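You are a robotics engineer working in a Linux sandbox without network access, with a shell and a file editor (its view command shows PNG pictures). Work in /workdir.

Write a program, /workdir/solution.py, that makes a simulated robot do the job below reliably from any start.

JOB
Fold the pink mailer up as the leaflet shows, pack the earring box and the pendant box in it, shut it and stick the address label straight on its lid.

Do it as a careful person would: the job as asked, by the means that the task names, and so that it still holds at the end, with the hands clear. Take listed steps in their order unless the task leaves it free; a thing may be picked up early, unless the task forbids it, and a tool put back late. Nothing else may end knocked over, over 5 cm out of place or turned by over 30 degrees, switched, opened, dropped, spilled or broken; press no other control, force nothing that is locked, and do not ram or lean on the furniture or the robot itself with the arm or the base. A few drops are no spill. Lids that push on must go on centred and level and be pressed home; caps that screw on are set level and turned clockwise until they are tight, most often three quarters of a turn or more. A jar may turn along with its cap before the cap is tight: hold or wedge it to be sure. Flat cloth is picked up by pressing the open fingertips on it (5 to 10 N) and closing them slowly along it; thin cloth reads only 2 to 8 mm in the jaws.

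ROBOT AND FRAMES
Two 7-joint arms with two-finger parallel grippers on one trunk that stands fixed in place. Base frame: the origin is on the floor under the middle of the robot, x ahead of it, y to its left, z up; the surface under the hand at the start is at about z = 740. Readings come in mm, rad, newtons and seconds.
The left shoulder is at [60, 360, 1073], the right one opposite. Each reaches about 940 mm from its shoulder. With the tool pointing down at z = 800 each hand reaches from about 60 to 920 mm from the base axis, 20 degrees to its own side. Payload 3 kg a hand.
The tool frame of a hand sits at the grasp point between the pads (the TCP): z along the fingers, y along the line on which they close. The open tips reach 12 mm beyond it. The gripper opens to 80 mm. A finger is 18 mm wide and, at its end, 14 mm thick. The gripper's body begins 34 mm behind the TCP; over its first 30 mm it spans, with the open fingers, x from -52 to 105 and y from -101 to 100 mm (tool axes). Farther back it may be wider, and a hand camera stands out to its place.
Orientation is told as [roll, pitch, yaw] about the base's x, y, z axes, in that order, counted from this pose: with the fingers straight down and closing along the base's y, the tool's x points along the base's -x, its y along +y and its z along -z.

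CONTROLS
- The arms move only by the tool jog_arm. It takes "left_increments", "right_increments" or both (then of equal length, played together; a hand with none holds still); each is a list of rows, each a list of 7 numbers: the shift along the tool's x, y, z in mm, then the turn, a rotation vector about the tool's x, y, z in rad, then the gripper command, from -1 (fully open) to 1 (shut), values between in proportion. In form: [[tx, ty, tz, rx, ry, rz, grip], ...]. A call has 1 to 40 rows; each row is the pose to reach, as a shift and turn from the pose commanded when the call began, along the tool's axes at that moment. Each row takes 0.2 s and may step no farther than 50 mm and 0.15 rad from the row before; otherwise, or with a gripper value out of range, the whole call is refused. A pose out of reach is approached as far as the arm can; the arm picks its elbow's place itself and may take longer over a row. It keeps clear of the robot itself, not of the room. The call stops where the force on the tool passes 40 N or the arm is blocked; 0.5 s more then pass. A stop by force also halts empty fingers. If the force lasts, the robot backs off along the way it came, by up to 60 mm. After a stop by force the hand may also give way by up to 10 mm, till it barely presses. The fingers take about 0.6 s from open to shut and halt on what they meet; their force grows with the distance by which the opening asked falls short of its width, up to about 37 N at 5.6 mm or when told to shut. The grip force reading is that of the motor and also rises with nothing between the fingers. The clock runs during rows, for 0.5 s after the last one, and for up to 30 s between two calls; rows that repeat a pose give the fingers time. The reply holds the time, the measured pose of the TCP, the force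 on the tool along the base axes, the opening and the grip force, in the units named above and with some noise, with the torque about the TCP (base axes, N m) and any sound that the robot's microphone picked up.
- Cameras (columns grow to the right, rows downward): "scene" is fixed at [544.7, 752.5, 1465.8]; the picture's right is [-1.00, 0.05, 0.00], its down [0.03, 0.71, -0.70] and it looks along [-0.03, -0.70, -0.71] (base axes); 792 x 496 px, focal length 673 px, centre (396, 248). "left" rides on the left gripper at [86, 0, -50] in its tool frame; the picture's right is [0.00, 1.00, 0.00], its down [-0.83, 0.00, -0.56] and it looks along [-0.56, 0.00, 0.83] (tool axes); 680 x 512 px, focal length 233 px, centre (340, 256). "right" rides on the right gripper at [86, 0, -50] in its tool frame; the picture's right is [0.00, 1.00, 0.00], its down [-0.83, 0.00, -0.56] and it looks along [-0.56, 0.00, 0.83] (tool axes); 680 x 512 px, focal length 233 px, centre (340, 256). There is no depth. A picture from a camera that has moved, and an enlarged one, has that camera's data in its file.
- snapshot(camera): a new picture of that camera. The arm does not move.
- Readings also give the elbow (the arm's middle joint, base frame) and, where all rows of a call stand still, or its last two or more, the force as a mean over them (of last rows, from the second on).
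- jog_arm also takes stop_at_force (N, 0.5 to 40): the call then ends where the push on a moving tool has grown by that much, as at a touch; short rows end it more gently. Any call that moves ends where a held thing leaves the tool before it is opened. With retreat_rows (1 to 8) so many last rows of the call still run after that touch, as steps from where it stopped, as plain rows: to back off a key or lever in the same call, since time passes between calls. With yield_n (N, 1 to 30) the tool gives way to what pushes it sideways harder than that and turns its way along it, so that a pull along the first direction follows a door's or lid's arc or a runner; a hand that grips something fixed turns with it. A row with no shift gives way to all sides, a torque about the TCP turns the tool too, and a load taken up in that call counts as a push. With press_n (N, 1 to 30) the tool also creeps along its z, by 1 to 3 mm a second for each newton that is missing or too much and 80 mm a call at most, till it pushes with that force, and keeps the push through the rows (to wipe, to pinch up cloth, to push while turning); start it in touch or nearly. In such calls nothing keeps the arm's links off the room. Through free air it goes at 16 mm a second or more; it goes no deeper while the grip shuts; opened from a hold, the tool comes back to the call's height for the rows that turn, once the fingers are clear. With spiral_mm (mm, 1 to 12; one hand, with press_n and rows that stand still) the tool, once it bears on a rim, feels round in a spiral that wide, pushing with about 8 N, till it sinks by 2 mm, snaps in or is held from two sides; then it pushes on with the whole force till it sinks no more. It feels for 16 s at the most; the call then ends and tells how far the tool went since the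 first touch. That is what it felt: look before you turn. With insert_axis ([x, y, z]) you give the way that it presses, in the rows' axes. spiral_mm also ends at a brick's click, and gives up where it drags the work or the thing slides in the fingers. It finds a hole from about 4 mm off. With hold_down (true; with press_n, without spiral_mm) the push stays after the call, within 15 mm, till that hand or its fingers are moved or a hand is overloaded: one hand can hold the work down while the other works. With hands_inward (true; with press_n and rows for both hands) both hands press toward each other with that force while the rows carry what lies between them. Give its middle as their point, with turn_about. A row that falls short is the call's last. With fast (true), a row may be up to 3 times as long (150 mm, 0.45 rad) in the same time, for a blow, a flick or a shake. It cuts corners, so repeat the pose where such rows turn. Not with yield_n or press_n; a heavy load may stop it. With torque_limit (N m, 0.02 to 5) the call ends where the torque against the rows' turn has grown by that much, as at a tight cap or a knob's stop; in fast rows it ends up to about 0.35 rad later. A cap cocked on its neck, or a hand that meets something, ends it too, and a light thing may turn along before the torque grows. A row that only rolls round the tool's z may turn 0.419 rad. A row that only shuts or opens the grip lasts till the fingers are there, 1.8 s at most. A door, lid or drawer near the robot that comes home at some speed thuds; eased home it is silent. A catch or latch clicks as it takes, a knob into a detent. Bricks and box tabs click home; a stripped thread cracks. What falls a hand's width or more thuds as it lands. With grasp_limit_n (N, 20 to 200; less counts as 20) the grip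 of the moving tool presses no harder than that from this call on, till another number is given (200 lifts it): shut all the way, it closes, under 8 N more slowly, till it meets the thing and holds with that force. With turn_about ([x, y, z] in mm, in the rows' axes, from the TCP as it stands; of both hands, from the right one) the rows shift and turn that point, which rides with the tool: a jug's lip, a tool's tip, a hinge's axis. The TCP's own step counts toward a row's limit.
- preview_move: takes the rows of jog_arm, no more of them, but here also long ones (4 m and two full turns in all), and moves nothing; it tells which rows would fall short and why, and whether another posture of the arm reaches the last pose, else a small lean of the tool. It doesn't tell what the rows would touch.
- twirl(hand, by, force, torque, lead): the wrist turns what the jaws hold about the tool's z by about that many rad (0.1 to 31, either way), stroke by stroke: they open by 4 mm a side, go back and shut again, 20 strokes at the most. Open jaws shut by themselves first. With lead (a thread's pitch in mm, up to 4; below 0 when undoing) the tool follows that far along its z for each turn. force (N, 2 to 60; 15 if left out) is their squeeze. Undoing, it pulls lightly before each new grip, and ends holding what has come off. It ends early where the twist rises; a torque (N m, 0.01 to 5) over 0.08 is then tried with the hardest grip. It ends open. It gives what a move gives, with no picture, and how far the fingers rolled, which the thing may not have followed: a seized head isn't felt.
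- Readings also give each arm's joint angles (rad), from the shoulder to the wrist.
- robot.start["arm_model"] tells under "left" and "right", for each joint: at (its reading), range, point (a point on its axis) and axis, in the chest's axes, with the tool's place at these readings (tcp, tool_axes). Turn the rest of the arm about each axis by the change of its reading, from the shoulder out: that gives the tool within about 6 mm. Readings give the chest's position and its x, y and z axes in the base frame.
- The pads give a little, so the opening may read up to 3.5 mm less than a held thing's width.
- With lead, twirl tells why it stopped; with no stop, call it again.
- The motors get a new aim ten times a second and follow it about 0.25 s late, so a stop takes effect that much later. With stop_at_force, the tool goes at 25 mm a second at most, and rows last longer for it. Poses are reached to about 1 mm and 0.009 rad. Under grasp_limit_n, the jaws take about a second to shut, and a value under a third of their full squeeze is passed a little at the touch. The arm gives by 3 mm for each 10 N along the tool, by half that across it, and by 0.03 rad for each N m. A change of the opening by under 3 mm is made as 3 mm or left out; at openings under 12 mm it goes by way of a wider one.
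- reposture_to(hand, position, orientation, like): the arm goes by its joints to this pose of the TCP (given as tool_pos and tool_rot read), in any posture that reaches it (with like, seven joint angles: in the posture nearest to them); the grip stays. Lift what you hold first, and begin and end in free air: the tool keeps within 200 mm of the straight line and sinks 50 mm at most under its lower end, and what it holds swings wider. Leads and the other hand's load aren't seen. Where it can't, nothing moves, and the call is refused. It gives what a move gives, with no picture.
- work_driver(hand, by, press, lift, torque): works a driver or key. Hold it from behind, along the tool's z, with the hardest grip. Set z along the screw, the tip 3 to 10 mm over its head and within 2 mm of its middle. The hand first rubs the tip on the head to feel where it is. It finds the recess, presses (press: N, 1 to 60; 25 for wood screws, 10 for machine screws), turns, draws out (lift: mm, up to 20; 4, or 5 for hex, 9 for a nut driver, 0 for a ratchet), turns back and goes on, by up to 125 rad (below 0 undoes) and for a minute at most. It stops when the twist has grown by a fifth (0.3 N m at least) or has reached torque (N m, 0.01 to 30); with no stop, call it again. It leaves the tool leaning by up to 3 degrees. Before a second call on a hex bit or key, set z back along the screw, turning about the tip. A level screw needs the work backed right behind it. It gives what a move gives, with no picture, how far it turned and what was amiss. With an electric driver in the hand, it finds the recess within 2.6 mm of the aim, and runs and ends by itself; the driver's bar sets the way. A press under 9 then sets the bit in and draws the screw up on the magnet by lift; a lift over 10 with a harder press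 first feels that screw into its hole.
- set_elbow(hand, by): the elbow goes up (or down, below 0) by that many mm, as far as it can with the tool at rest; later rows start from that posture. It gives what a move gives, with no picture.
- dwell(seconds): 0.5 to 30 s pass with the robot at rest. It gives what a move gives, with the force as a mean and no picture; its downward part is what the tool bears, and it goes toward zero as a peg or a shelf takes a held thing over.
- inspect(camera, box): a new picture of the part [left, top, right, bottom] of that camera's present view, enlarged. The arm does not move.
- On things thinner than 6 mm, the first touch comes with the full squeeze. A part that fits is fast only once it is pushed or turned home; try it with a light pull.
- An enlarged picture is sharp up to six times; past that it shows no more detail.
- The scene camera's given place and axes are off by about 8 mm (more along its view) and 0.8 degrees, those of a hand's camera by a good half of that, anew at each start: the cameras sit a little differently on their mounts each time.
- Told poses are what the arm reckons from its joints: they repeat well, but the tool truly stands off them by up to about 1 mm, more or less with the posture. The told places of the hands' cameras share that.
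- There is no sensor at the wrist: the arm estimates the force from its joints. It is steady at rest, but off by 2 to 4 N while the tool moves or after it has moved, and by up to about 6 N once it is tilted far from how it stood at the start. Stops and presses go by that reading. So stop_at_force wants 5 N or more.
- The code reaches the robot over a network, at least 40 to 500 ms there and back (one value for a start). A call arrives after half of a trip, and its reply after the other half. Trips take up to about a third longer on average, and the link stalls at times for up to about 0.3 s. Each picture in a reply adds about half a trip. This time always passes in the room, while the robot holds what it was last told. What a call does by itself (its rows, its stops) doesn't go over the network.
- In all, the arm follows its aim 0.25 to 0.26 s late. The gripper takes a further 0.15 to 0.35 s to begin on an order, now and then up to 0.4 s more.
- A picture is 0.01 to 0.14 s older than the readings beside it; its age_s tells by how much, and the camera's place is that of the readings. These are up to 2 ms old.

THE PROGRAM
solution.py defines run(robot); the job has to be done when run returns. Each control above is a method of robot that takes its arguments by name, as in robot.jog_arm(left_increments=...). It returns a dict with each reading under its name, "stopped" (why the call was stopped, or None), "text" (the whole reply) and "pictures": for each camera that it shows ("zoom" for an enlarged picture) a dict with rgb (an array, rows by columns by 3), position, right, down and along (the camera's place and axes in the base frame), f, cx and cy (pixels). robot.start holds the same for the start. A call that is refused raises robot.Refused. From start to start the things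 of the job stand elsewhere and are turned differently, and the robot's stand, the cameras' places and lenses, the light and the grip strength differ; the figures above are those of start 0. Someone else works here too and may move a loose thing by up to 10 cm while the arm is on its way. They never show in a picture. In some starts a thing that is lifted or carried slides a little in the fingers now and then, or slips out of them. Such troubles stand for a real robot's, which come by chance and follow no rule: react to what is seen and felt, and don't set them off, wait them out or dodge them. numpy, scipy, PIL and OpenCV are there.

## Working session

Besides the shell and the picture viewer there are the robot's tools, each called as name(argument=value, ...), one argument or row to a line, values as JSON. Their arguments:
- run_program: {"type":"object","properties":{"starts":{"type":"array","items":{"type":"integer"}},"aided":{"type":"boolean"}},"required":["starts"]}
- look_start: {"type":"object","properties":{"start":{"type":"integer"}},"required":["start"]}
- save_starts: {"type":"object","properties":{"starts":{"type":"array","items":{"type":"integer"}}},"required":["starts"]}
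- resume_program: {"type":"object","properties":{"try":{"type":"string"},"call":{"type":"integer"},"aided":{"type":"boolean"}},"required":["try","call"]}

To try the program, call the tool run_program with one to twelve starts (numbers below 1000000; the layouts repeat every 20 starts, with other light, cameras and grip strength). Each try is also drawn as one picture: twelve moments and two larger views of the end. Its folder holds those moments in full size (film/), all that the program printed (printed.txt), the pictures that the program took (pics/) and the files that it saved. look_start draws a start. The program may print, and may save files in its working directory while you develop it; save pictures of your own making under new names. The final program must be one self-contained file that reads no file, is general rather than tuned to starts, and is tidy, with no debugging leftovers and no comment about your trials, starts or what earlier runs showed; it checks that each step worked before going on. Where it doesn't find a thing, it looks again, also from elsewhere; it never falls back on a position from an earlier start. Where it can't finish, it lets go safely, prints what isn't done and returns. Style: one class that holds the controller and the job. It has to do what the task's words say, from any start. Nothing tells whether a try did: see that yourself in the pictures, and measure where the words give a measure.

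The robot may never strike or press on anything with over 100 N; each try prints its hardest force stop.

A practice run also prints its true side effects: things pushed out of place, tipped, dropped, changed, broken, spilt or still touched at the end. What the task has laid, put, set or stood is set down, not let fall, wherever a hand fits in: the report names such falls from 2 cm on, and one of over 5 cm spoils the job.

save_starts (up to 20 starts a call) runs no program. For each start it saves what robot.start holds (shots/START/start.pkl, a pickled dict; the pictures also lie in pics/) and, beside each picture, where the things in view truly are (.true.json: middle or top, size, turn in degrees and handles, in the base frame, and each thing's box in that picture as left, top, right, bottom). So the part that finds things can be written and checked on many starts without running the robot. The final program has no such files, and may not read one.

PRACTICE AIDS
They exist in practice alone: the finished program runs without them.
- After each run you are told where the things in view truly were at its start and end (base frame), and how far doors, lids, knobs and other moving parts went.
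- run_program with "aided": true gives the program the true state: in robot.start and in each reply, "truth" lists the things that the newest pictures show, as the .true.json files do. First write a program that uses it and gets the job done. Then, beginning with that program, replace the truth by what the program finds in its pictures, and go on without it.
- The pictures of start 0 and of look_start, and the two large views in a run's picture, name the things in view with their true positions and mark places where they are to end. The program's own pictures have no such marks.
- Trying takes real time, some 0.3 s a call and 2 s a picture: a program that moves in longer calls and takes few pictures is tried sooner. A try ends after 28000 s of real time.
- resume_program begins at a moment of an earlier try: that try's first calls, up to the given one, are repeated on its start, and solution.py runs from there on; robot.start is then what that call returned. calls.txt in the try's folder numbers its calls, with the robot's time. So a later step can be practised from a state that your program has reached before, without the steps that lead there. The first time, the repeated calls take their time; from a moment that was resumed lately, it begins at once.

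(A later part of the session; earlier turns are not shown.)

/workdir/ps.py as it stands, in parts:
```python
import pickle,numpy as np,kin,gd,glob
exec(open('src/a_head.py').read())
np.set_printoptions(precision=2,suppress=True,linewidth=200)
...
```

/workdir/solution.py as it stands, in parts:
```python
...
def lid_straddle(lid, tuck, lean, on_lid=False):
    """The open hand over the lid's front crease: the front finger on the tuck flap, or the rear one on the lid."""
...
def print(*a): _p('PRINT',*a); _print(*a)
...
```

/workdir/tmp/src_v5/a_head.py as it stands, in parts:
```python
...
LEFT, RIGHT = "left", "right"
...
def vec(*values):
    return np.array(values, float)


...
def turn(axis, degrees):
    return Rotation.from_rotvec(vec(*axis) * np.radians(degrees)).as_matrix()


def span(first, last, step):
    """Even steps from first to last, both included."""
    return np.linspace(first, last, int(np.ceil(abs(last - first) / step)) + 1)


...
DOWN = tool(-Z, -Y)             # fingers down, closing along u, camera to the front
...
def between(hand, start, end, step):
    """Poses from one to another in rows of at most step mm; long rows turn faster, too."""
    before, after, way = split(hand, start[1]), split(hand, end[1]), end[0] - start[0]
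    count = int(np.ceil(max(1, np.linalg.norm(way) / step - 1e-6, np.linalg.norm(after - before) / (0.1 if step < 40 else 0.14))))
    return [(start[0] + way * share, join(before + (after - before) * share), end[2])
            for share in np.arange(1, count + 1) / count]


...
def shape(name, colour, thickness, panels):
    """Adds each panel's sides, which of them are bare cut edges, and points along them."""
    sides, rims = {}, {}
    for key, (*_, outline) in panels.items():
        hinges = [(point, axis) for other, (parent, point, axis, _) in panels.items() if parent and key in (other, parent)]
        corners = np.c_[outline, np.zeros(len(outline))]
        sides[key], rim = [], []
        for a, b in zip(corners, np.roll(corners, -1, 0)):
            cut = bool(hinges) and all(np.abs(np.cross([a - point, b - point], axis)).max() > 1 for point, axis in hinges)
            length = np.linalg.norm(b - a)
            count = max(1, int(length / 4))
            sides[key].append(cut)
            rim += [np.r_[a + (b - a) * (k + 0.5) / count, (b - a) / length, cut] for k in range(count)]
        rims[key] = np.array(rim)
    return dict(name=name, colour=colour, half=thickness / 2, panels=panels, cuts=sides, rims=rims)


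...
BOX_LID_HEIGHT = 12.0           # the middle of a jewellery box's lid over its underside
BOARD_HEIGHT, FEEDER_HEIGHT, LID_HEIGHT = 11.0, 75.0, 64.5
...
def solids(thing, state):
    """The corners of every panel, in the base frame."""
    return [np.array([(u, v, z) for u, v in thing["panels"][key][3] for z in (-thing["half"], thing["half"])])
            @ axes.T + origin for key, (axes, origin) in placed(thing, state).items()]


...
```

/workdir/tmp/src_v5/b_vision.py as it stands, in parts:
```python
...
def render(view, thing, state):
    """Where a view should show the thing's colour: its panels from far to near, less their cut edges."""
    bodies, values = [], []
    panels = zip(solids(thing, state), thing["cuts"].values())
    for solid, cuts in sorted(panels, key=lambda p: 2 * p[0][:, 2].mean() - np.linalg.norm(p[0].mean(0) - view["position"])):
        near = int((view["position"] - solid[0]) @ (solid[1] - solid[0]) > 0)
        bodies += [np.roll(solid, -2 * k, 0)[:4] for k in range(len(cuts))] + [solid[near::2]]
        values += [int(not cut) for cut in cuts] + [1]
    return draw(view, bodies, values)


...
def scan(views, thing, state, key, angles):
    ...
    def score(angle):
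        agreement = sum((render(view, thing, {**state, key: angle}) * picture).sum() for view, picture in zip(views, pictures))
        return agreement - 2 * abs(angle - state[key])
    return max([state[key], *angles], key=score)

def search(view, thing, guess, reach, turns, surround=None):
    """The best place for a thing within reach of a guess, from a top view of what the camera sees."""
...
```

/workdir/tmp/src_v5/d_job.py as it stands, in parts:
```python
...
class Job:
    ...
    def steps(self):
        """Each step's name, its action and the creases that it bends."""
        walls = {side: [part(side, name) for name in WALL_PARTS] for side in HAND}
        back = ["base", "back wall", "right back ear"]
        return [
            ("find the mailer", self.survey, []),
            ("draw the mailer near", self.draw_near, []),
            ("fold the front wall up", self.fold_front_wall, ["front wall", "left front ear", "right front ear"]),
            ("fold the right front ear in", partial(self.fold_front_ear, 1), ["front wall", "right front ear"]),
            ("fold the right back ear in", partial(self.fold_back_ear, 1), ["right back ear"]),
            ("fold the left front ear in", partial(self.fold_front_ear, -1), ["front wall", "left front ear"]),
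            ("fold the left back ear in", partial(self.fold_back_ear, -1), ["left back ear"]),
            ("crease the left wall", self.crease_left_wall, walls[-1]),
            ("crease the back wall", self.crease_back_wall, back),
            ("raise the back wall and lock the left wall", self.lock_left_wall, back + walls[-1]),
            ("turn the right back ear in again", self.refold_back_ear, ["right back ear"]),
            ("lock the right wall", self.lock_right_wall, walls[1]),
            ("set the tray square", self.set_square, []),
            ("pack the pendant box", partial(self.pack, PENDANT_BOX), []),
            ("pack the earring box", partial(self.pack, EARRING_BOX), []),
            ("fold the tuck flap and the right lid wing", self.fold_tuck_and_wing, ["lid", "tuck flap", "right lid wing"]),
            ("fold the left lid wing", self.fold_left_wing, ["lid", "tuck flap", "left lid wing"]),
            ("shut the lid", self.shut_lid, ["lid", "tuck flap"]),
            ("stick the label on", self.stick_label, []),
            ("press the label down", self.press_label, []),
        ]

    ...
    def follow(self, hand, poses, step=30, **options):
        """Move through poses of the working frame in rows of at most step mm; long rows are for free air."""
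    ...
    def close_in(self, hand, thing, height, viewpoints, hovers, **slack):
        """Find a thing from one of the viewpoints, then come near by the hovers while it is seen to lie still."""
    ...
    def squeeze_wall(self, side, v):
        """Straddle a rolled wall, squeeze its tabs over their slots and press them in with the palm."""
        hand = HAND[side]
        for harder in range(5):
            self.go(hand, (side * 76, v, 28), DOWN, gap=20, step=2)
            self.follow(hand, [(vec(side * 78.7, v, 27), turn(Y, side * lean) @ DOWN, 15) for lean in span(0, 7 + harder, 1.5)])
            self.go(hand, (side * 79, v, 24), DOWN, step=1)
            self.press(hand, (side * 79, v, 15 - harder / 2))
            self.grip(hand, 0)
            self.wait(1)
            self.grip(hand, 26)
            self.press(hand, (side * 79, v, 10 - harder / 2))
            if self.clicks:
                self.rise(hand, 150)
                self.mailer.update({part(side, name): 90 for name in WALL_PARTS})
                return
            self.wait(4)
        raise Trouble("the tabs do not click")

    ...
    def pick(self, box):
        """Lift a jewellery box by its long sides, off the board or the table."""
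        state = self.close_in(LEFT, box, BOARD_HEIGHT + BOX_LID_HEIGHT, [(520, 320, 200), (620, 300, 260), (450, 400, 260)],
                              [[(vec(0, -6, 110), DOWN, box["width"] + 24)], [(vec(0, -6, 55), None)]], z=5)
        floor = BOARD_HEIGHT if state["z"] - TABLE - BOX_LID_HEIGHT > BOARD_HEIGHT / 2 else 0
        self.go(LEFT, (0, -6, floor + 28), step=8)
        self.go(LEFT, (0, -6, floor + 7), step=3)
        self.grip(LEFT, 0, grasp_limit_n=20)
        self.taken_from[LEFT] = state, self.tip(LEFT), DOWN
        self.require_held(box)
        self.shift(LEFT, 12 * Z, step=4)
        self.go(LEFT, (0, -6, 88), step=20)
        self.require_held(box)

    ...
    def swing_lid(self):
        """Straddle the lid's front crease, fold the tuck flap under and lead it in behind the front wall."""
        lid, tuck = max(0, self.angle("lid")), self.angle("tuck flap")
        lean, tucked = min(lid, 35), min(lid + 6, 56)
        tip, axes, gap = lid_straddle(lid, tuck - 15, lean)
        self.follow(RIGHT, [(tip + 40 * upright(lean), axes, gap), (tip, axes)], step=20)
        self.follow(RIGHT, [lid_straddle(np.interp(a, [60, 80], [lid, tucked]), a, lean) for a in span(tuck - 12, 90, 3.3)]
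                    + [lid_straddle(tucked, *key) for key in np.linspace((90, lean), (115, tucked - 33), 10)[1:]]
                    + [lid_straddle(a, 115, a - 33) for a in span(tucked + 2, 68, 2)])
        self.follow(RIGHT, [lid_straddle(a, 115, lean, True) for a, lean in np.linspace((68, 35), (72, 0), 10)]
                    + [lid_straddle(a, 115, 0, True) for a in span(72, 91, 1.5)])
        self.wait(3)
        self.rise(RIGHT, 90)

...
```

```bash
cd /workdir && python3 - <<'E'
def sub(f,a,b):
    s=open(f).read(); assert s.count(a)==1,(f,a,s.count(a)); open(f,'w').write(s.replace(a,b))
A,B,D='src/a_head.py','src/b_vision.py','src/d_job.py'
sub(A,"""    count = int(np.ceil(max(1, np.linalg.norm(way) / step - 1e-6, np.linalg.norm(after - before) / (0.1 if step < 40 else 0.14))))
""","""    swing = 0.1 if step < 40 else 0.14
    count = int(np.ceil(max(1, np.linalg.norm(way) / step - 1e-6, np.linalg.norm(after - before) / swing)))
""")
sub(A,"""        hinges = [(point, axis) for other, (parent, point, axis, _) in panels.items() if parent and key in (other, parent)]
""","""        hinges = [(point, axis) for other, (parent, point, axis, _) in panels.items()
                  if parent and key in (other, parent)]
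""")
sub(A,"""            cut = bool(hinges) and all(np.abs(np.cross([a - point, b - point], axis)).max() > 1 for point, axis in hinges)
""","""            cut = bool(hinges) and all(np.abs(np.cross([a - point, b - point], axis)).max() > 1
                                       for point, axis in hinges)
""")
sub(B,"""    panels = zip(solids(thing, state), thing["cuts"].values())
    for solid, cuts in sorted(panels, key=lambda p: 2 * p[0][:, 2].mean() - np.linalg.norm(p[0].mean(0) - view["position"])):
""","""    panels = sorted(zip(solids(thing, state), thing["cuts"].values()),
                    key=lambda p: 2 * p[0][:, 2].mean() - np.linalg.norm(p[0].mean(0) - view["position"]))
    for solid, cuts in panels:
""")
sub(B,"""        agreement = sum((render(view, thing, {**state, key: angle}) * picture).sum() for view, picture in zip(views, pictures))
""","""        agreement = sum((render(view, thing, {**state, key: angle}) * picture).sum()
                        for view, picture in zip(views, pictures))
""")
sub(D,"""            ("fold the tuck flap and the right lid wing", self.fold_tuck_and_wing, ["lid", "tuck flap", "right lid wing"]),
""","""            ("fold the tuck flap and right lid wing", self.fold_tuck_and_wing, ["lid", "tuck flap", "right lid wing"]),
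""")
sub(D,"""            stopped, short = self.reading["stopped"], re.search(r"row (\\d+):.*?short by ([\\d.]+) mm", self.reading["text"])
""","""            stopped = self.reading["stopped"]
            short = re.search(r"row (\\d+):.*?short by ([\\d.]+) mm", self.reading["text"])
""")
sub(D,"""            self.follow(hand, [(vec(side * 78.7, v, 27), turn(Y, side * lean) @ DOWN, 15) for lean in span(0, 7 + harder, 1.5)])
""","""            self.follow(hand, [(vec(side * 78.7, v, 27), turn(Y, side * lean) @ DOWN, 15)
                               for lean in span(0, 7 + harder, 1.5)])
""")
sub(D,"""        state = self.close_in(LEFT, box, BOARD_HEIGHT + BOX_LID_HEIGHT, [(520, 320, 200), (620, 300, 260), (450, 400, 260)],
""","""        state = self.close_in(LEFT, box, BOARD_HEIGHT + BOX_LID_HEIGHT,
                              [(520, 320, 200), (620, 300, 260), (450, 400, 260)],
""")
sub(D,"""        self.follow(RIGHT, [lid_straddle(np.interp(a, [60, 80], [lid, tucked]), a, lean) for a in span(tuck - 12, 90, 3.3)]
""","""        self.follow(RIGHT, [lid_straddle(np.interp(a, [60, 80], [lid, tucked]), a, lean)
                            for a in span(tuck - 12, 90, 3.3)]
""")
E
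awk 'length>120{print FILENAME":"FNR": "length}' src/[a-d]_*.py
./mk2 final && python3 - <<'E'
import ast,re,collections
s=open('solution.py').read(); t=ast.parse(s)
names=collections.Counter(re.findall(r'[A-Za-z_]\w*',s))
defs=set()
for n in ast.walk(t):
    if isinstance(n,(ast.FunctionDef,ast.ClassDef)):
        defs.add(n.name)
        if isinstance(n,ast.FunctionDef):
            body=ast.get_source_segment(s,n); c=collections.Counter(re.findall(r'[A-Za-z_]\w*',body))
            for a in n.args.args:
                if c[a.arg]<2 and a.arg!='self': print('unused arg',n.name,a.arg)
            for m in ast.walk(n):
                if isinstance(m,ast.Name) and isinstance(m.ctx,ast.Store) and c[m.id]<2 and m.id!='_': print('unused var',n.name,m.id)
    if isinstance(n,ast.Name) and isinstance(n.ctx,ast.Store): defs.add(n.id)
print([d for d in defs if names[d]<2])
print(len(s.splitlines()))
E
cp solution.py tmp/final_v2.py
```

```text
['__init__']
1413
```

run_program(
  starts=[1000,1001,1002,1003,1004,1005,1006,1007,1008,1009],
)

```text
start 1000: the program ran to its end; ended at 1014 s after 504 calls; force stops 0; side effects: none; picture: runs/089_start1000/film.png
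truly, at the start (base frame, mm): pink mailer middle [499.0, -15.0, 741.0], turned -111.0 degrees; earring box middle [484.0, 326.0, 760.0], turned -101.0 degrees; pink mailer inside top [503.0, -17.0, 743.0], turned -111.0 degrees; pendant box middle [592.0, 306.0, 760.0], turned -101.0 degrees; address label middle [504.0, -295.0, 815.0], turned -115.0 degrees; pink mailer right wall top middle [447.0, -154.0, 741.0], turned to 0.0 degrees (shut 90.0, open 0.0); pink mailer right inner wall middle [436.0, -185.0, 741.0], turned to 0.0 degrees (shut 90.0, open 0.0); pink mailer right outer wall middle [459.0, -122.0, 741.0], turned to -0.0 degrees (shut 90.0, open 0.0); pink mailer right back ear middle [541.0, -141.0, 741.0], turned to 0.0 degrees (shut 90.0, open 0.0); order board middle [543.0, 315.0, 745.0], turned -101.0 degrees; label feeder middle [543.0, -313.0, 777.0], turned -115.0 degrees; pink mailer left inner wall middle [563.0, 154.0, 741.0], turned to 0.0 degrees (shut 90.0, open 0.0); pink mailer left front ear middle [458.0, 111.0, 741.0], turned to -0.0 degrees (shut 90.0, open 0.0); pink mailer left wall top middle [551.0, 123.0, 741.0], turned to 0.0 degrees (shut 90.0, open 0.0); pink mailer left outer wall middle [539.0, 92.0, 741.0], turned to -0.0 degrees (shut 90.0, open 0.0); pink mailer right lid wing middle [623.0, -163.0, 741.0], turned to 0.0 degrees (shut 90.0, open 0.0)
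truly, at the end (base frame, mm): address label middle [515.0, 9.0, 802.0], turned -90.0 degrees; label feeder middle [543.0, -313.0, 777.0], turned -115.0 degrees; order board middle [543.0, 315.0, 745.0], turned -101.0 degrees; pink mailer left wall top middle [517.0, 111.0, 803.0], turned to 89.5 degrees (shut 90.0, open 0.0); pink mailer left outer wall middle [517.0, 115.0, 772.0], turned to 89.5 degrees (shut 90.0, open 0.0); pink mailer left inner wall middle [517.0, 108.0, 773.0], turned to 89.8 degrees (shut 90.0, open 0.0); pink mailer left lid wing middle [518.0, 102.0, 778.0], turned to 92.5 degrees (shut 90.0, open 0.0); pink mailer right wall top middle [516.0, -49.0, 803.0], turned to 88.0 degrees (shut 90.0, open 0.0); pink mailer lid middle [517.0, 31.0, 800.0], turned to 91.5 degrees (shut 90.0, open 0.0); pink mailer right outer wall middle [516.0, -52.0, 772.0], turned to 89.5 degrees (shut 90.0, open 0.0); pink mailer right inner wall middle [516.0, -45.0, 773.0], turned to 91.3 degrees (shut 90.0, open 0.0); pink mailer right lid wing middle [518.0, -40.0, 778.0], turned to 91.7 degrees (shut 90.0, open 0.0); pink mailer front wall middle [462.0, 31.0, 772.0], turned to 89.4 degrees (shut 90.0, open 0.0); pink mailer back wall middle [570.0, 31.0, 772.0], turned to 91.0 degrees (shut 90.0, open 0.0)
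truly, parts that move: pink mailer right wall top turns from 90 (shut) to 0 (open) degrees: 0 at the start, -0.2 to 99.2 on the way, 88 at the end; pink mailer right inner wall turns from 90 (shut) to 0 (open) degrees: 0 at the start, 0 to 108.7 on the way, 91.3 at the end; pink mailer right outer wall turns from 90 (shut) to 0 (open) degrees: -0 at the start, -0 to 90.4 on the way, 89.5 at the end; pink mailer right back ear turns from 90 (shut) to 0 (open) degrees: 0 at the start, 0 to 146.6 on the way, 89.5 at the end; pink mailer left inner wall turns from 90 (shut) to 0 (open) degrees: 0 at the start, 0 to 99.3 on the way, 89.8 at the end; pink mailer left front ear turns from 90 (shut) to 0 (open) degrees: -0 at the start, -35 to 146.9 on the way, 89.5 at the end; pink mailer left wall top turns from 90 (shut) to 0 (open) degrees: 0 at the start, -0.1 to 98.3 on the way, 89.5 at the end; pink mailer left outer wall turns from 90 (shut) to 0 (open) degrees: -0 at the start, -0 to 90.5 on the way, 89.5 at the end
The mailer is folded, packed, shut and labelled.

start 1001: the program ran to its end; ended at 989 s after 493 calls; force stops 0; side effects: none; picture: runs/089_start1001/film.png
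truly, at the start (base frame, mm): pink mailer middle [489.0, -33.0, 741.0], turned -53.0 degrees; earring box middle [480.0, 288.0, 760.0], turned -89.0 degrees; pink mailer inside top [492.0, -31.0, 743.0], turned -53.0 degrees; pendant box middle [590.0, 290.0, 760.0], turned -89.0 degrees; address label middle [519.0, -320.0, 815.0], turned -108.0 degrees; pink mailer right front ear middle [484.0, -166.0, 741.0], turned to -0.0 degrees (shut 90.0, open 0.0); order board middle [540.0, 289.0, 745.0], turned -89.0 degrees; label feeder middle [560.0, -333.0, 777.0], turned -108.0 degrees; pink mailer right wall top middle [577.0, -152.0, 741.0], turned to 0.0 degrees (shut 90.0, open 0.0); pink mailer right outer wall middle [557.0, -125.0, 741.0], turned to -0.0 degrees (shut 90.0, open 0.0); pink mailer right inner wall middle [597.0, -178.0, 741.0], turned to 0.0 degrees (shut 90.0, open 0.0); pink mailer front wall middle [421.0, -84.0, 741.0], turned to 0.0 degrees (shut 90.0, open 0.0); pink mailer right back ear middle [617.0, -67.0, 741.0], turned to 0.0 degrees (shut 90.0, open 0.0); pink mailer left lid wing middle [566.0, 143.0, 741.0], turned to 0.0 degrees (shut 90.0, open 0.0); pink mailer back wall middle [556.0, 18.0, 741.0], turned to -0.0 degrees (shut 90.0, open 0.0); pink mailer left back ear middle [493.0, 100.0, 741.0], turned to 0.0 degrees (shut 90.0, open 0.0)
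truly, at the end (base frame, mm): address label middle [520.0, 12.0, 802.0], turned -90.0 degrees; label feeder middle [560.0, -333.0, 777.0], turned -108.0 degrees; order board middle [540.0, 289.0, 745.0], turned -89.0 degrees; pink mailer left wall top middle [522.0, 114.0, 803.0], turned to 89.6 degrees (shut 90.0, open 0.0); pink mailer left outer wall middle [522.0, 117.0, 772.0], turned to 89.5 degrees (shut 90.0, open 0.0); pink mailer left inner wall middle [522.0, 110.0, 773.0], turned to 89.7 degrees (shut 90.0, open 0.0); pink mailer left lid wing middle [523.0, 104.0, 778.0], turned to 95.2 degrees (shut 90.0, open 0.0); pink mailer right wall top middle [522.0, -46.0, 803.0], turned to 89.3 degrees (shut 90.0, open 0.0); pink mailer lid middle [522.0, 34.0, 800.0], turned to 91.5 degrees (shut 90.0, open 0.0); pink mailer right outer wall middle [522.0, -50.0, 772.0], turned to 89.5 degrees (shut 90.0, open 0.0); pink mailer right inner wall middle [522.0, -43.0, 773.0], turned to 90.0 degrees (shut 90.0, open 0.0); pink mailer right lid wing middle [523.0, -38.0, 778.0], turned to 89.7 degrees (shut 90.0, open 0.0); pink mailer front wall middle [467.0, 34.0, 772.0], turned to 89.4 degrees (shut 90.0, open 0.0); pink mailer tuck flap middle [470.0, 34.0, 771.0], turned to 88.1 degrees (shut 90.0, open 0.0); pink mailer back wall middle [575.0, 34.0, 772.0], turned to 91.0 degrees (shut 90.0, open 0.0)
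truly, parts that move: pink mailer right front ear turns from 90 (shut) to 0 (open) degrees: -0 at the start, -33.8 to 147.6 on the way, 89.5 at the end; pink mailer right wall top turns from 90 (shut) to 0 (open) degrees: 0 at the start, -0.1 to 99 on the way, 89.3 at the end; pink mailer right outer wall turns from 90 (shut) to 0 (open) degrees: -0 at the start, -0 to 90.4 on the way, 89.5 at the end; pink mailer right inner wall turns from 90 (shut) to 0 (open) degrees: 0 at the start, 0 to 101 on the way, 90 at the end; pink mailer front wall turns from 90 (shut) to 0 (open) degrees: 0 at the start, 0 to 148.4 on the way, 89.4 at the end; pink mailer right back ear turns from 90 (shut) to 0 (open) degrees: 0 at the start, 0 to 145.2 on the way, 89.5 at the end; pink mailer left lid wing turns from 90 (shut) to 0 (open) degrees: 0 at the start, -0.1 to 161.8 on the way, 95.2 at the end; pink mailer back wall turns from 90 (shut) to 0 (open) degrees: -0 at the start, -0 to 91.3 on the way, 91 at the end
The mailer is folded, packed, shut and labelled.

start 1002: the program ran to its end; ended at 1104 s after 495 calls; force stops 0; side effects: none; picture: runs/089_start1002/film.png
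truly, at the start (base frame, mm): pink mailer middle [476.0, -40.0, 741.0], turned -73.0 degrees; earring box middle [490.0, 331.0, 760.0], turned -98.0 degrees; pink mailer inside top [480.0, -39.0, 743.0], turned -73.0 degrees; pendant box middle [599.0, 317.0, 760.0], turned -98.0 degrees; address label middle [546.0, -329.0, 815.0], turned -65.0 degrees; order board middle [549.0, 323.0, 745.0], turned -98.0 degrees; label feeder middle [585.0, -311.0, 777.0], turned -65.0 degrees; pink mailer right inner wall middle [530.0, -213.0, 741.0], turned to 0.0 degrees (shut 90.0, open 0.0); pink mailer right wall top middle [520.0, -181.0, 741.0], turned to 0.0 degrees (shut 90.0, open 0.0); pink mailer right outer wall middle [510.0, -149.0, 741.0], turned to -0.0 degrees (shut 90.0, open 0.0); pink mailer right front ear middle [428.0, -164.0, 741.0], turned to -0.0 degrees (shut 90.0, open 0.0); pink mailer right back ear middle [586.0, -114.0, 741.0], turned to 0.0 degrees (shut 90.0, open 0.0); pink mailer left lid wing middle [608.0, 100.0, 741.0], turned to 0.0 degrees (shut 90.0, open 0.0); pink mailer left inner wall middle [422.0, 133.0, 741.0], turned to 0.0 degrees (shut 90.0, open 0.0); pink mailer left back ear middle [524.0, 84.0, 741.0], turned to 0.0 degrees (shut 90.0, open 0.0); pink mailer left wall top middle [432.0, 101.0, 741.0], turned to 0.0 degrees (shut 90.0, open 0.0)
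truly, at the end (base frame, mm): address label middle [516.0, 13.0, 802.0], turned -91.0 degrees; label feeder middle [585.0, -310.0, 777.0], turned -66.0 degrees; order board middle [549.0, 323.0, 745.0], turned -98.0 degrees; pink mailer left wall top middle [520.0, 115.0, 803.0], turned to 87.4 degrees (shut 90.0, open 0.0); pink mailer left outer wall middle [520.0, 118.0, 772.0], turned to 89.6 degrees (shut 90.0, open 0.0); pink mailer left inner wall middle [520.0, 111.0, 773.0], turned to 92.0 degrees (shut 90.0, open 0.0); pink mailer left lid wing middle [521.0, 106.0, 778.0], turned to 92.6 degrees (shut 90.0, open 0.0); pink mailer right wall top middle [517.0, -45.0, 803.0], turned to 89.6 degrees (shut 90.0, open 0.0); pink mailer lid middle [519.0, 35.0, 800.0], turned to 91.5 degrees (shut 90.0, open 0.0); pink mailer right outer wall middle [517.0, -49.0, 772.0], turned to 89.5 degrees (shut 90.0, open 0.0); pink mailer right inner wall middle [517.0, -42.0, 773.0], turned to 89.8 degrees (shut 90.0, open 0.0); pink mailer right lid wing middle [519.0, -37.0, 778.0], turned to 91.2 degrees (shut 90.0, open 0.0); pink mailer front wall middle [465.0, 36.0, 772.0], turned to 89.4 degrees (shut 90.0, open 0.0); pink mailer tuck flap middle [468.0, 36.0, 771.0], turned to 88.1 degrees (shut 90.0, open 0.0); pink mailer back wall middle [572.0, 34.0, 772.0], turned to 91.0 degrees (shut 90.0, open 0.0); black jar lid middle [660.0, 590.0, 747.0], turned 90.0 degrees
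truly, parts that move: pink mailer right inner wall turns from 90 (shut) to 0 (open) degrees: 0 at the start, 0 to 101.7 on the way, 89.8 at the end; pink mailer right wall top turns from 90 (shut) to 0 (open) degrees: 0 at the start, -0.2 to 99.3 on the way, 89.6 at the end; pink mailer right outer wall turns from 90 (shut) to 0 (open) degrees: -0 at the start, -0 to 90.4 on the way, 89.5 at the end; pink mailer right front ear turns from 90 (shut) to 0 (open) degrees: -0 at the start, -31.7 to 147.2 on the way, 89.5 at the end; pink mailer right back ear turns from 90 (shut) to 0 (open) degrees: 0 at the start, 0 to 145.2 on the way, 89.5 at the end; pink mailer left lid wing turns from 90 (shut) to 0 (open) degrees: 0 at the start, -0.2 to 156.8 on the way, 92.6 at the end; pink mailer left inner wall turns from 90 (shut) to 0 (open) degrees: 0 at the start, 0 to 109.6 on the way, 92 at the end; pink mailer left back ear turns from 90 (shut) to 0 (open) degrees: 0 at the start, 0 to 150.5 on the way, 89.5 at the end
The mailer is folded, packed, shut and labelled.

start 1003: the program ran to its end; ended at 1197 s after 526 calls; force stops 0; side effects: none; picture: runs/089_start1003/film.png
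truly, at the start (base frame, mm): pink mailer middle [493.0, -17.0, 741.0], turned -85.0 degrees; earring box middle [504.0, 319.0, 760.0], turned -72.0 degrees; pink mailer inside top [497.0, -17.0, 743.0], turned -85.0 degrees; pendant box middle [609.0, 353.0, 760.0], turned -72.0 degrees; address label middle [529.0, -309.0, 815.0], turned -62.0 degrees; label feeder middle [567.0, -289.0, 777.0], turned -62.0 degrees; pink mailer right lid wing middle [669.0, -95.0, 741.0], turned to 0.0 degrees (shut 90.0, open 0.0); pink mailer right back ear middle [585.0, -113.0, 741.0], turned to 0.0 degrees (shut 90.0, open 0.0); pink mailer right wall top middle [507.0, -165.0, 741.0], turned to 0.0 degrees (shut 90.0, open 0.0); pink mailer right inner wall middle [510.0, -198.0, 741.0], turned to 0.0 degrees (shut 90.0, open 0.0); pink mailer right outer wall middle [504.0, -131.0, 741.0], turned to -0.0 degrees (shut 90.0, open 0.0); pink mailer lid middle [659.0, -1.0, 741.0], turned to -0.0 degrees (shut 90.0, open 0.0); pink mailer back wall middle [577.0, -9.0, 741.0], turned to -0.0 degrees (shut 90.0, open 0.0); pink mailer tuck flap middle [738.0, 6.0, 741.0], turned to -0.0 degrees (shut 90.0, open 0.0); pink mailer right front ear middle [420.0, -129.0, 741.0], turned to -0.0 degrees (shut 90.0, open 0.0); pink mailer left inner wall middle [475.0, 163.0, 741.0], turned to 0.0 degrees (shut 90.0, open 0.0)
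truly, at the end (base frame, mm): address label middle [521.0, 12.0, 802.0], turned -88.0 degrees; label feeder middle [567.0, -289.0, 777.0], turned -62.0 degrees; order board middle [561.0, 338.0, 745.0], turned -72.0 degrees; pink mailer left wall top middle [521.0, 113.0, 803.0], turned to 87.2 degrees (shut 90.0, open 0.0); pink mailer left outer wall middle [521.0, 117.0, 772.0], turned to 89.6 degrees (shut 90.0, open 0.0); pink mailer left inner wall middle [521.0, 109.0, 773.0], turned to 92.1 degrees (shut 90.0, open 0.0); pink mailer left lid wing middle [522.0, 102.0, 778.0], turned to 96.8 degrees (shut 90.0, open 0.0); pink mailer right wall top middle [524.0, -47.0, 803.0], turned to 88.6 degrees (shut 90.0, open 0.0); pink mailer lid middle [523.0, 33.0, 800.0], turned to 91.5 degrees (shut 90.0, open 0.0); pink mailer right outer wall middle [524.0, -51.0, 772.0], turned to 89.5 degrees (shut 90.0, open 0.0); pink mailer right inner wall middle [524.0, -43.0, 773.0], turned to 90.7 degrees (shut 90.0, open 0.0); pink mailer right lid wing middle [525.0, -39.0, 778.0], turned to 90.7 degrees (shut 90.0, open 0.0); pink mailer front wall middle [468.0, 32.0, 772.0], turned to 89.4 degrees (shut 90.0, open 0.0); pink mailer tuck flap middle [471.0, 32.0, 771.0], turned to 88.1 degrees (shut 90.0, open 0.0); pink mailer back wall middle [576.0, 34.0, 772.0], turned to 91.0 degrees (shut 90.0, open 0.0); black jar lid middle [660.0, 590.0, 747.0], turned 90.0 degrees
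truly, parts that move: pink mailer right lid wing turns from 90 (shut) to 0 (open) degrees: 0 at the start, 0 to 153.7 on the way, 90.7 at the end; pink mailer right back ear turns from 90 (shut) to 0 (open) degrees: 0 at the start, 0 to 146.2 on the way, 89.5 at the end; pink mailer right wall top turns from 90 (shut) to 0 (open) degrees: 0 at the start, -0.2 to 97.6 on the way, 88.6 at the end; pink mailer right inner wall turns from 90 (shut) to 0 (open) degrees: 0 at the start, 0 to 108.3 on the way, 90.7 at the end; pink mailer right outer wall turns from 90 (shut) to 0 (open) degrees: -0 at the start, -0 to 90.5 on the way, 89.5 at the end; pink mailer lid turns from 90 (shut) to 0 (open) degrees: -0 at the start, -1.6 to 91.5 on the way, 91.5 at the end; pink mailer back wall turns from 90 (shut) to 0 (open) degrees: -0 at the start, -0 to 91.3 on the way, 91 at the end; pink mailer tuck flap turns from 90 (shut) to 0 (open) degrees: -0 at the start, -0 to 115.8 on the way, 88.1 at the end
The mailer is folded, packed, shut and labelled.

start 1004: the program ran to its end; ended at 984 s after 495 calls; force stops 0; side effects: none; picture: runs/089_start1004/film.png
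truly, at the start (base frame, mm): pink mailer middle [515.0, -1.0, 741.0], turned -78.0 degrees; earring box middle [508.0, 298.0, 760.0], turned -105.0 degrees; pink mailer inside top [519.0, -1.0, 743.0], turned -78.0 degrees; pendant box middle [614.0, 269.0, 760.0], turned -105.0 degrees; address label middle [561.0, -309.0, 815.0], turned -112.0 degrees; pink mailer right wall top middle [544.0, -146.0, 741.0], turned to 0.0 degrees (shut 90.0, open 0.0); pink mailer right inner wall middle [551.0, -179.0, 741.0], turned to 0.0 degrees (shut 90.0, open 0.0); pink mailer right front ear middle [454.0, -120.0, 741.0], turned to -0.0 degrees (shut 90.0, open 0.0); pink mailer right outer wall middle [538.0, -113.0, 741.0], turned to -0.0 degrees (shut 90.0, open 0.0); label feeder middle [601.0, -325.0, 777.0], turned -112.0 degrees; pink mailer right back ear middle [617.0, -86.0, 741.0], turned to 0.0 degrees (shut 90.0, open 0.0); pink mailer front wall middle [432.0, -18.0, 741.0], turned to 0.0 degrees (shut 90.0, open 0.0); order board middle [566.0, 282.0, 745.0], turned -105.0 degrees; pink mailer left inner wall middle [479.0, 176.0, 741.0], turned to 0.0 degrees (shut 90.0, open 0.0); pink mailer back wall middle [598.0, 15.0, 741.0], turned to -0.0 degrees (shut 90.0, open 0.0); pink mailer left wall top middle [485.0, 143.0, 741.0], turned to 0.0 degrees (shut 90.0, open 0.0)
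truly, at the end (base frame, mm): address label middle [517.0, 13.0, 802.0], turned -90.0 degrees; label feeder middle [601.0, -325.0, 777.0], turned -112.0 degrees; order board middle [566.0, 282.0, 745.0], turned -105.0 degrees; pink mailer left wall top middle [520.0, 115.0, 803.0], turned to 87.6 degrees (shut 90.0, open 0.0); pink mailer left outer wall middle [520.0, 118.0, 772.0], turned to 89.5 degrees (shut 90.0, open 0.0); pink mailer left inner wall middle [520.0, 111.0, 773.0], turned to 91.7 degrees (shut 90.0, open 0.0); pink mailer left lid wing middle [521.0, 105.0, 778.0], turned to 92.9 degrees (shut 90.0, open 0.0); pink mailer right wall top middle [519.0, -46.0, 803.0], turned to 89.4 degrees (shut 90.0, open 0.0); pink mailer lid middle [520.0, 34.0, 800.0], turned to 91.5 degrees (shut 90.0, open 0.0); pink mailer right outer wall middle [519.0, -49.0, 772.0], turned to 89.5 degrees (shut 90.0, open 0.0); pink mailer right inner wall middle [519.0, -42.0, 773.0], turned to 89.9 degrees (shut 90.0, open 0.0); pink mailer right lid wing middle [520.0, -37.0, 778.0], turned to 91.6 degrees (shut 90.0, open 0.0); pink mailer front wall middle [465.0, 35.0, 772.0], turned to 89.4 degrees (shut 90.0, open 0.0); pink mailer tuck flap middle [468.0, 35.0, 771.0], turned to 88.1 degrees (shut 90.0, open 0.0); pink mailer back wall middle [573.0, 34.0, 772.0], turned to 91.0 degrees (shut 90.0, open 0.0); black jar lid middle [660.0, 590.0, 747.0], turned 90.0 degrees
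truly, parts that move: pink mailer right wall top turns from 90 (shut) to 0 (open) degrees: 0 at the start, -0.1 to 99.2 on the way, 89.4 at the end; pink mailer right inner wall turns from 90 (shut) to 0 (open) degrees: 0 at the start, 0 to 100.8 on the way, 89.9 at the end; pink mailer right front ear turns from 90 (shut) to 0 (open) degrees: -0 at the start, -36.4 to 147.1 on the way, 89.5 at the end; pink mailer right outer wall turns from 90 (shut) to 0 (open) degrees: -0 at the start, -0 to 90.4 on the way, 89.5 at the end; pink mailer right back ear turns from 90 (shut) to 0 (open) degrees: 0 at the start, 0 to 144.7 on the way, 89.5 at the end; pink mailer front wall turns from 90 (shut) to 0 (open) degrees: 0 at the start, 0 to 149 on the way, 89.4 at the end; pink mailer left inner wall turns from 90 (shut) to 0 (open) degrees: 0 at the start, 0 to 107.2 on the way, 91.7 at the end; pink mailer back wall turns from 90 (shut) to 0 (open) degrees: -0 at the start, -0 to 91.3 on the way, 91 at the end
The mailer is folded, packed, shut and labelled.

start 1005: the program ran to its end; ended at 1073 s after 519 calls; force stops 1, the hardest at 40 N; side effects: none; picture: runs/089_start1005/film.png
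truly, at the start (base frame, mm): pink mailer middle [474.0, -27.0, 741.0], turned -89.0 degrees; earring box middle [486.0, 299.0, 760.0], turned -100.0 degrees; pink mailer inside top [478.0, -27.0, 743.0], turned -89.0 degrees; pendant box middle [594.0, 280.0, 760.0], turned -100.0 degrees; address label middle [566.0, -322.0, 815.0], turned -59.0 degrees; label feeder middle [603.0, -299.0, 777.0], turned -59.0 degrees; pink mailer right back ear middle [559.0, -129.0, 741.0], turned to 0.0 degrees (shut 90.0, open 0.0); pink mailer right inner wall middle [477.0, -208.0, 741.0], turned to 0.0 degrees (shut 90.0, open 0.0); pink mailer right wall top middle [477.0, -175.0, 741.0], turned to 0.0 degrees (shut 90.0, open 0.0); pink mailer right lid wing middle [644.0, -119.0, 741.0], turned to 0.0 degrees (shut 90.0, open 0.0); pink mailer right outer wall middle [476.0, -141.0, 741.0], turned to -0.0 degrees (shut 90.0, open 0.0); order board middle [545.0, 289.0, 745.0], turned -100.0 degrees; pink mailer back wall middle [559.0, -26.0, 741.0], turned to -0.0 degrees (shut 90.0, open 0.0); pink mailer right front ear middle [393.0, -132.0, 741.0], turned to -0.0 degrees (shut 90.0, open 0.0); pink mailer lid middle [642.0, -24.0, 741.0], turned to -0.0 degrees (shut 90.0, open 0.0); pink mailer tuck flap middle [721.0, -23.0, 741.0], turned to -0.0 degrees (shut 90.0, open 0.0)
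truly, at the end (base frame, mm): address label middle [523.0, 8.0, 802.0], turned -89.0 degrees; label feeder middle [603.0, -299.0, 777.0], turned -59.0 degrees; order board middle [545.0, 289.0, 745.0], turned -100.0 degrees; pink mailer left wall top middle [524.0, 109.0, 803.0], turned to 87.2 degrees (shut 90.0, open 0.0); pink mailer left outer wall middle [524.0, 113.0, 772.0], turned to 89.6 degrees (shut 90.0, open 0.0); pink mailer left inner wall middle [524.0, 106.0, 773.0], turned to 92.1 degrees (shut 90.0, open 0.0); pink mailer left lid wing middle [525.0, 100.0, 778.0], turned to 93.9 degrees (shut 90.0, open 0.0); pink mailer right wall top middle [525.0, -51.0, 803.0], turned to 87.2 degrees (shut 90.0, open 0.0); pink mailer right outer wall middle [525.0, -54.0, 772.0], turned to 89.6 degrees (shut 90.0, open 0.0); pink mailer lid middle [525.0, 29.0, 800.0], turned to 91.5 degrees (shut 90.0, open 0.0); pink mailer right inner wall middle [525.0, -47.0, 773.0], turned to 92.2 degrees (shut 90.0, open 0.0); pink mailer right lid wing middle [526.0, -43.0, 778.0], turned to 90.6 degrees (shut 90.0, open 0.0); pink mailer front wall middle [470.0, 29.0, 772.0], turned to 89.4 degrees (shut 90.0, open 0.0); pink mailer tuck flap middle [473.0, 29.0, 771.0], turned to 88.1 degrees (shut 90.0, open 0.0); pink mailer back wall middle [578.0, 30.0, 772.0], turned to 91.0 degrees (shut 90.0, open 0.0); black jar lid middle [660.0, 590.0, 747.0], turned 90.0 degrees
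truly, parts that move: pink mailer right back ear turns from 90 (shut) to 0 (open) degrees: 0 at the start, 0 to 144.6 on the way, 89.5 at the end; pink mailer right inner wall turns from 90 (shut) to 0 (open) degrees: 0 at the start, 0 to 134.7 on the way, 92.2 at the end; pink mailer right wall top turns from 90 (shut) to 0 (open) degrees: 0 at the start, -0.1 to 87.9 on the way, 87.2 at the end; pink mailer right lid wing turns from 90 (shut) to 0 (open) degrees: 0 at the start, 0 to 154 on the way, 90.6 at the end; pink mailer right outer wall turns from 90 (shut) to 0 (open) degrees: -0 at the start, -0 to 90.5 on the way, 89.6 at the end; pink mailer back wall turns from 90 (shut) to 0 (open) degrees: -0 at the start, -0 to 91.3 on the way, 91 at the end; pink mailer right front ear turns from 90 (shut) to 0 (open) degrees: -0 at the start, -27.9 to 147.2 on the way, 89.5 at the end; pink mailer lid turns from 90 (shut) to 0 (open) degrees: -0 at the start, -1.1 to 91.5 on the way, 91.5 at the end
The mailer is folded, packed, shut and labelled.

start 1006: the program ran to its end; ended at 921 s after 496 calls; force stops 1, the hardest at 40 N; side effects: none; picture: runs/089_start1006/film.png
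truly, at the start (base frame, mm): pink mailer middle [486.0, 5.0, 741.0], turned -65.0 degrees; earring box middle [491.0, 308.0, 760.0], turned -66.0 degrees; pink mailer inside top [490.0, 6.0, 743.0], turned -65.0 degrees; pendant box middle [591.0, 353.0, 760.0], turned -66.0 degrees; address label middle [487.0, -319.0, 815.0], turned -79.0 degrees; label feeder middle [529.0, -311.0, 777.0], turned -79.0 degrees; pink mailer right inner wall middle [562.0, -160.0, 741.0], turned to 0.0 degrees (shut 90.0, open 0.0); pink mailer right wall top middle [548.0, -130.0, 741.0], turned to 0.0 degrees (shut 90.0, open 0.0); pink mailer right outer wall middle [534.0, -99.0, 741.0], turned to -0.0 degrees (shut 90.0, open 0.0); order board middle [546.0, 332.0, 745.0], turned -66.0 degrees; pink mailer right back ear middle [605.0, -55.0, 741.0], turned to 0.0 degrees (shut 90.0, open 0.0); pink mailer right front ear middle [454.0, -124.0, 741.0], turned to -0.0 degrees (shut 90.0, open 0.0); pink mailer right lid wing middle [678.0, -11.0, 741.0], turned to 0.0 degrees (shut 90.0, open 0.0); pink mailer left lid wing middle [599.0, 160.0, 741.0], turned to 0.0 degrees (shut 90.0, open 0.0); pink mailer back wall middle [563.0, 40.0, 741.0], turned to -0.0 degrees (shut 90.0, open 0.0); pink mailer left back ear middle [518.0, 134.0, 741.0], turned to 0.0 degrees (shut 90.0, open 0.0)
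truly, at the end (base frame, mm): address label middle [514.0, 6.0, 802.0], turned -90.0 degrees; label feeder middle [529.0, -311.0, 777.0], turned -79.0 degrees; order board middle [546.0, 332.0, 745.0], turned -66.0 degrees; pink mailer left wall top middle [517.0, 109.0, 803.0], turned to 87.7 degrees (shut 90.0, open 0.0); pink mailer left outer wall middle [517.0, 112.0, 772.0], turned to 89.5 degrees (shut 90.0, open 0.0); pink mailer left inner wall middle [517.0, 105.0, 773.0], turned to 91.6 degrees (shut 90.0, open 0.0); pink mailer left lid wing middle [518.0, 99.0, 778.0], turned to 95.0 degrees (shut 90.0, open 0.0); pink mailer right wall top middle [518.0, -52.0, 803.0], turned to 89.7 degrees (shut 90.0, open 0.0); pink mailer right outer wall middle [518.0, -55.0, 772.0], turned to 89.5 degrees (shut 90.0, open 0.0); pink mailer lid middle [518.0, 29.0, 800.0], turned to 91.5 degrees (shut 90.0, open 0.0); pink mailer right lid wing middle [519.0, -44.0, 778.0], turned to 89.0 degrees (shut 90.0, open 0.0); pink mailer right inner wall middle [518.0, -48.0, 773.0], turned to 89.6 degrees (shut 90.0, open 0.0); pink mailer front wall middle [463.0, 28.0, 772.0], turned to 89.4 degrees (shut 90.0, open 0.0); pink mailer tuck flap middle [466.0, 28.0, 771.0], turned to 88.1 degrees (shut 90.0, open 0.0); pink mailer back wall middle [571.0, 29.0, 772.0], turned to 91.0 degrees (shut 90.0, open 0.0); black jar lid middle [660.0, 590.0, 747.0], turned 90.0 degrees
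truly, parts that move: pink mailer right inner wall turns from 90 (shut) to 0 (open) degrees: 0 at the start, 0 to 98.5 on the way, 89.6 at the end; pink mailer right wall top turns from 90 (shut) to 0 (open) degrees: 0 at the start, -0.2 to 89.8 on the way, 89.7 at the end; pink mailer right outer wall turns from 90 (shut) to 0 (open) degrees: -0 at the start, -0 to 90.5 on the way, 89.5 at the end; pink mailer right back ear turns from 90 (shut) to 0 (open) degrees: 0 at the start, 0 to 144 on the way, 89.5 at the end; pink mailer right front ear turns from 90 (shut) to 0 (open) degrees: -0 at the start, -28.4 to 147.1 on the way, 89.5 at the end; pink mailer right lid wing turns from 90 (shut) to 0 (open) degrees: 0 at the start, 0 to 152.1 on the way, 89 at the end; pink mailer left lid wing turns from 90 (shut) to 0 (open) degrees: 0 at the start, -0.2 to 161.5 on the way, 95 at the end; pink mailer back wall turns from 90 (shut) to 0 (open) degrees: -0 at the start, -0 to 91.3 on the way, 91 at the end
The mailer is folded, packed, shut and labelled.

start 1007: the program ran to its end; ended at 1079 s after 523 calls; force stops 0; side effects: none; picture: runs/089_start1007/film.png
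truly, at the start (base frame, mm): pink mailer middle [491.0, -16.0, 741.0], turned -67.0 degrees; earring box middle [502.0, 297.0, 760.0], turned -89.0 degrees; pink mailer inside top [495.0, -14.0, 743.0], turned -67.0 degrees; pendant box middle [612.0, 298.0, 760.0], turned -89.0 degrees; address label middle [536.0, -314.0, 815.0], turned -74.0 degrees; pink mailer right wall top middle [549.0, -152.0, 741.0], turned to 0.0 degrees (shut 90.0, open 0.0); pink mailer right front ear middle [456.0, -144.0, 741.0], turned to -0.0 degrees (shut 90.0, open 0.0); pink mailer right outer wall middle [536.0, -121.0, 741.0], turned to -0.0 degrees (shut 90.0, open 0.0); pink mailer right inner wall middle [562.0, -182.0, 741.0], turned to 0.0 degrees (shut 90.0, open 0.0); label feeder middle [578.0, -302.0, 777.0], turned -74.0 degrees; pink mailer right back ear middle [608.0, -79.0, 741.0], turned to 0.0 degrees (shut 90.0, open 0.0); pink mailer left inner wall middle [420.0, 151.0, 741.0], turned to 0.0 degrees (shut 90.0, open 0.0); pink mailer front wall middle [414.0, -49.0, 741.0], turned to 0.0 degrees (shut 90.0, open 0.0); order board middle [562.0, 298.0, 745.0], turned -89.0 degrees; pink mailer left wall top middle [433.0, 120.0, 741.0], turned to 0.0 degrees (shut 90.0, open 0.0); pink mailer left back ear middle [527.0, 112.0, 741.0], turned to 0.0 degrees (shut 90.0, open 0.0)
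truly, at the end (base frame, mm): address label middle [517.0, 8.0, 802.0], turned -89.0 degrees; label feeder middle [578.0, -302.0, 777.0], turned -74.0 degrees; order board middle [562.0, 298.0, 745.0], turned -89.0 degrees; pink mailer left wall top middle [518.0, 110.0, 803.0], turned to 89.0 degrees (shut 90.0, open 0.0); pink mailer left outer wall middle [518.0, 113.0, 772.0], turned to 89.5 degrees (shut 90.0, open 0.0); pink mailer left inner wall middle [518.0, 106.0, 773.0], turned to 90.3 degrees (shut 90.0, open 0.0); pink mailer left lid wing middle [519.0, 100.0, 778.0], turned to 93.7 degrees (shut 90.0, open 0.0); pink mailer right wall top middle [519.0, -51.0, 803.0], turned to 88.0 degrees (shut 90.0, open 0.0); pink mailer right outer wall middle [519.0, -54.0, 772.0], turned to 89.5 degrees (shut 90.0, open 0.0); pink mailer lid middle [519.0, 30.0, 800.0], turned to 91.5 degrees (shut 90.0, open 0.0); pink mailer right inner wall middle [519.0, -47.0, 773.0], turned to 91.3 degrees (shut 90.0, open 0.0); pink mailer right lid wing middle [520.0, -42.0, 778.0], turned to 90.7 degrees (shut 90.0, open 0.0); pink mailer front wall middle [464.0, 29.0, 772.0], turned to 89.4 degrees (shut 90.0, open 0.0); pink mailer tuck flap middle [467.0, 29.0, 771.0], turned to 88.1 degrees (shut 90.0, open 0.0); pink mailer back wall middle [572.0, 30.0, 772.0], turned to 91.0 degrees (shut 90.0, open 0.0)
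truly, parts that move: pink mailer right wall top turns from 90 (shut) to 0 (open) degrees: 0 at the start, -0.2 to 98.6 on the way, 88 at the end; pink mailer right front ear turns from 90 (shut) to 0 (open) degrees: -0 at the start, -31 to 147.4 on the way, 89.5 at the end; pink mailer right outer wall turns from 90 (shut) to 0 (open) degrees: -0 at the start, -0 to 90.4 on the way, 89.5 at the end; pink mailer right inner wall turns from 90 (shut) to 0 (open) degrees: 0 at the start, 0 to 108.6 on the way, 91.3 at the end; pink mailer right back ear turns from 90 (shut) to 0 (open) degrees: 0 at the start, 0 to 144.5 on the way, 89.5 at the end; pink mailer left inner wall turns from 90 (shut) to 0 (open) degrees: 0 at the start, 0 to 104.9 on the way, 90.3 at the end; pink mailer front wall turns from 90 (shut) to 0 (open) degrees: 0 at the start, 0 to 147.8 on the way, 89.4 at the end; pink mailer left wall top turns from 90 (shut) to 0 (open) degrees: 0 at the start, -0.1 to 98.9 on the way, 89 at the end
The mailer is folded, packed, shut and labelled.

start 1008: the program ran to its end; ended at 1033 s after 493 calls; force stops 0; side effects: none; picture: runs/089_start1008/film.png
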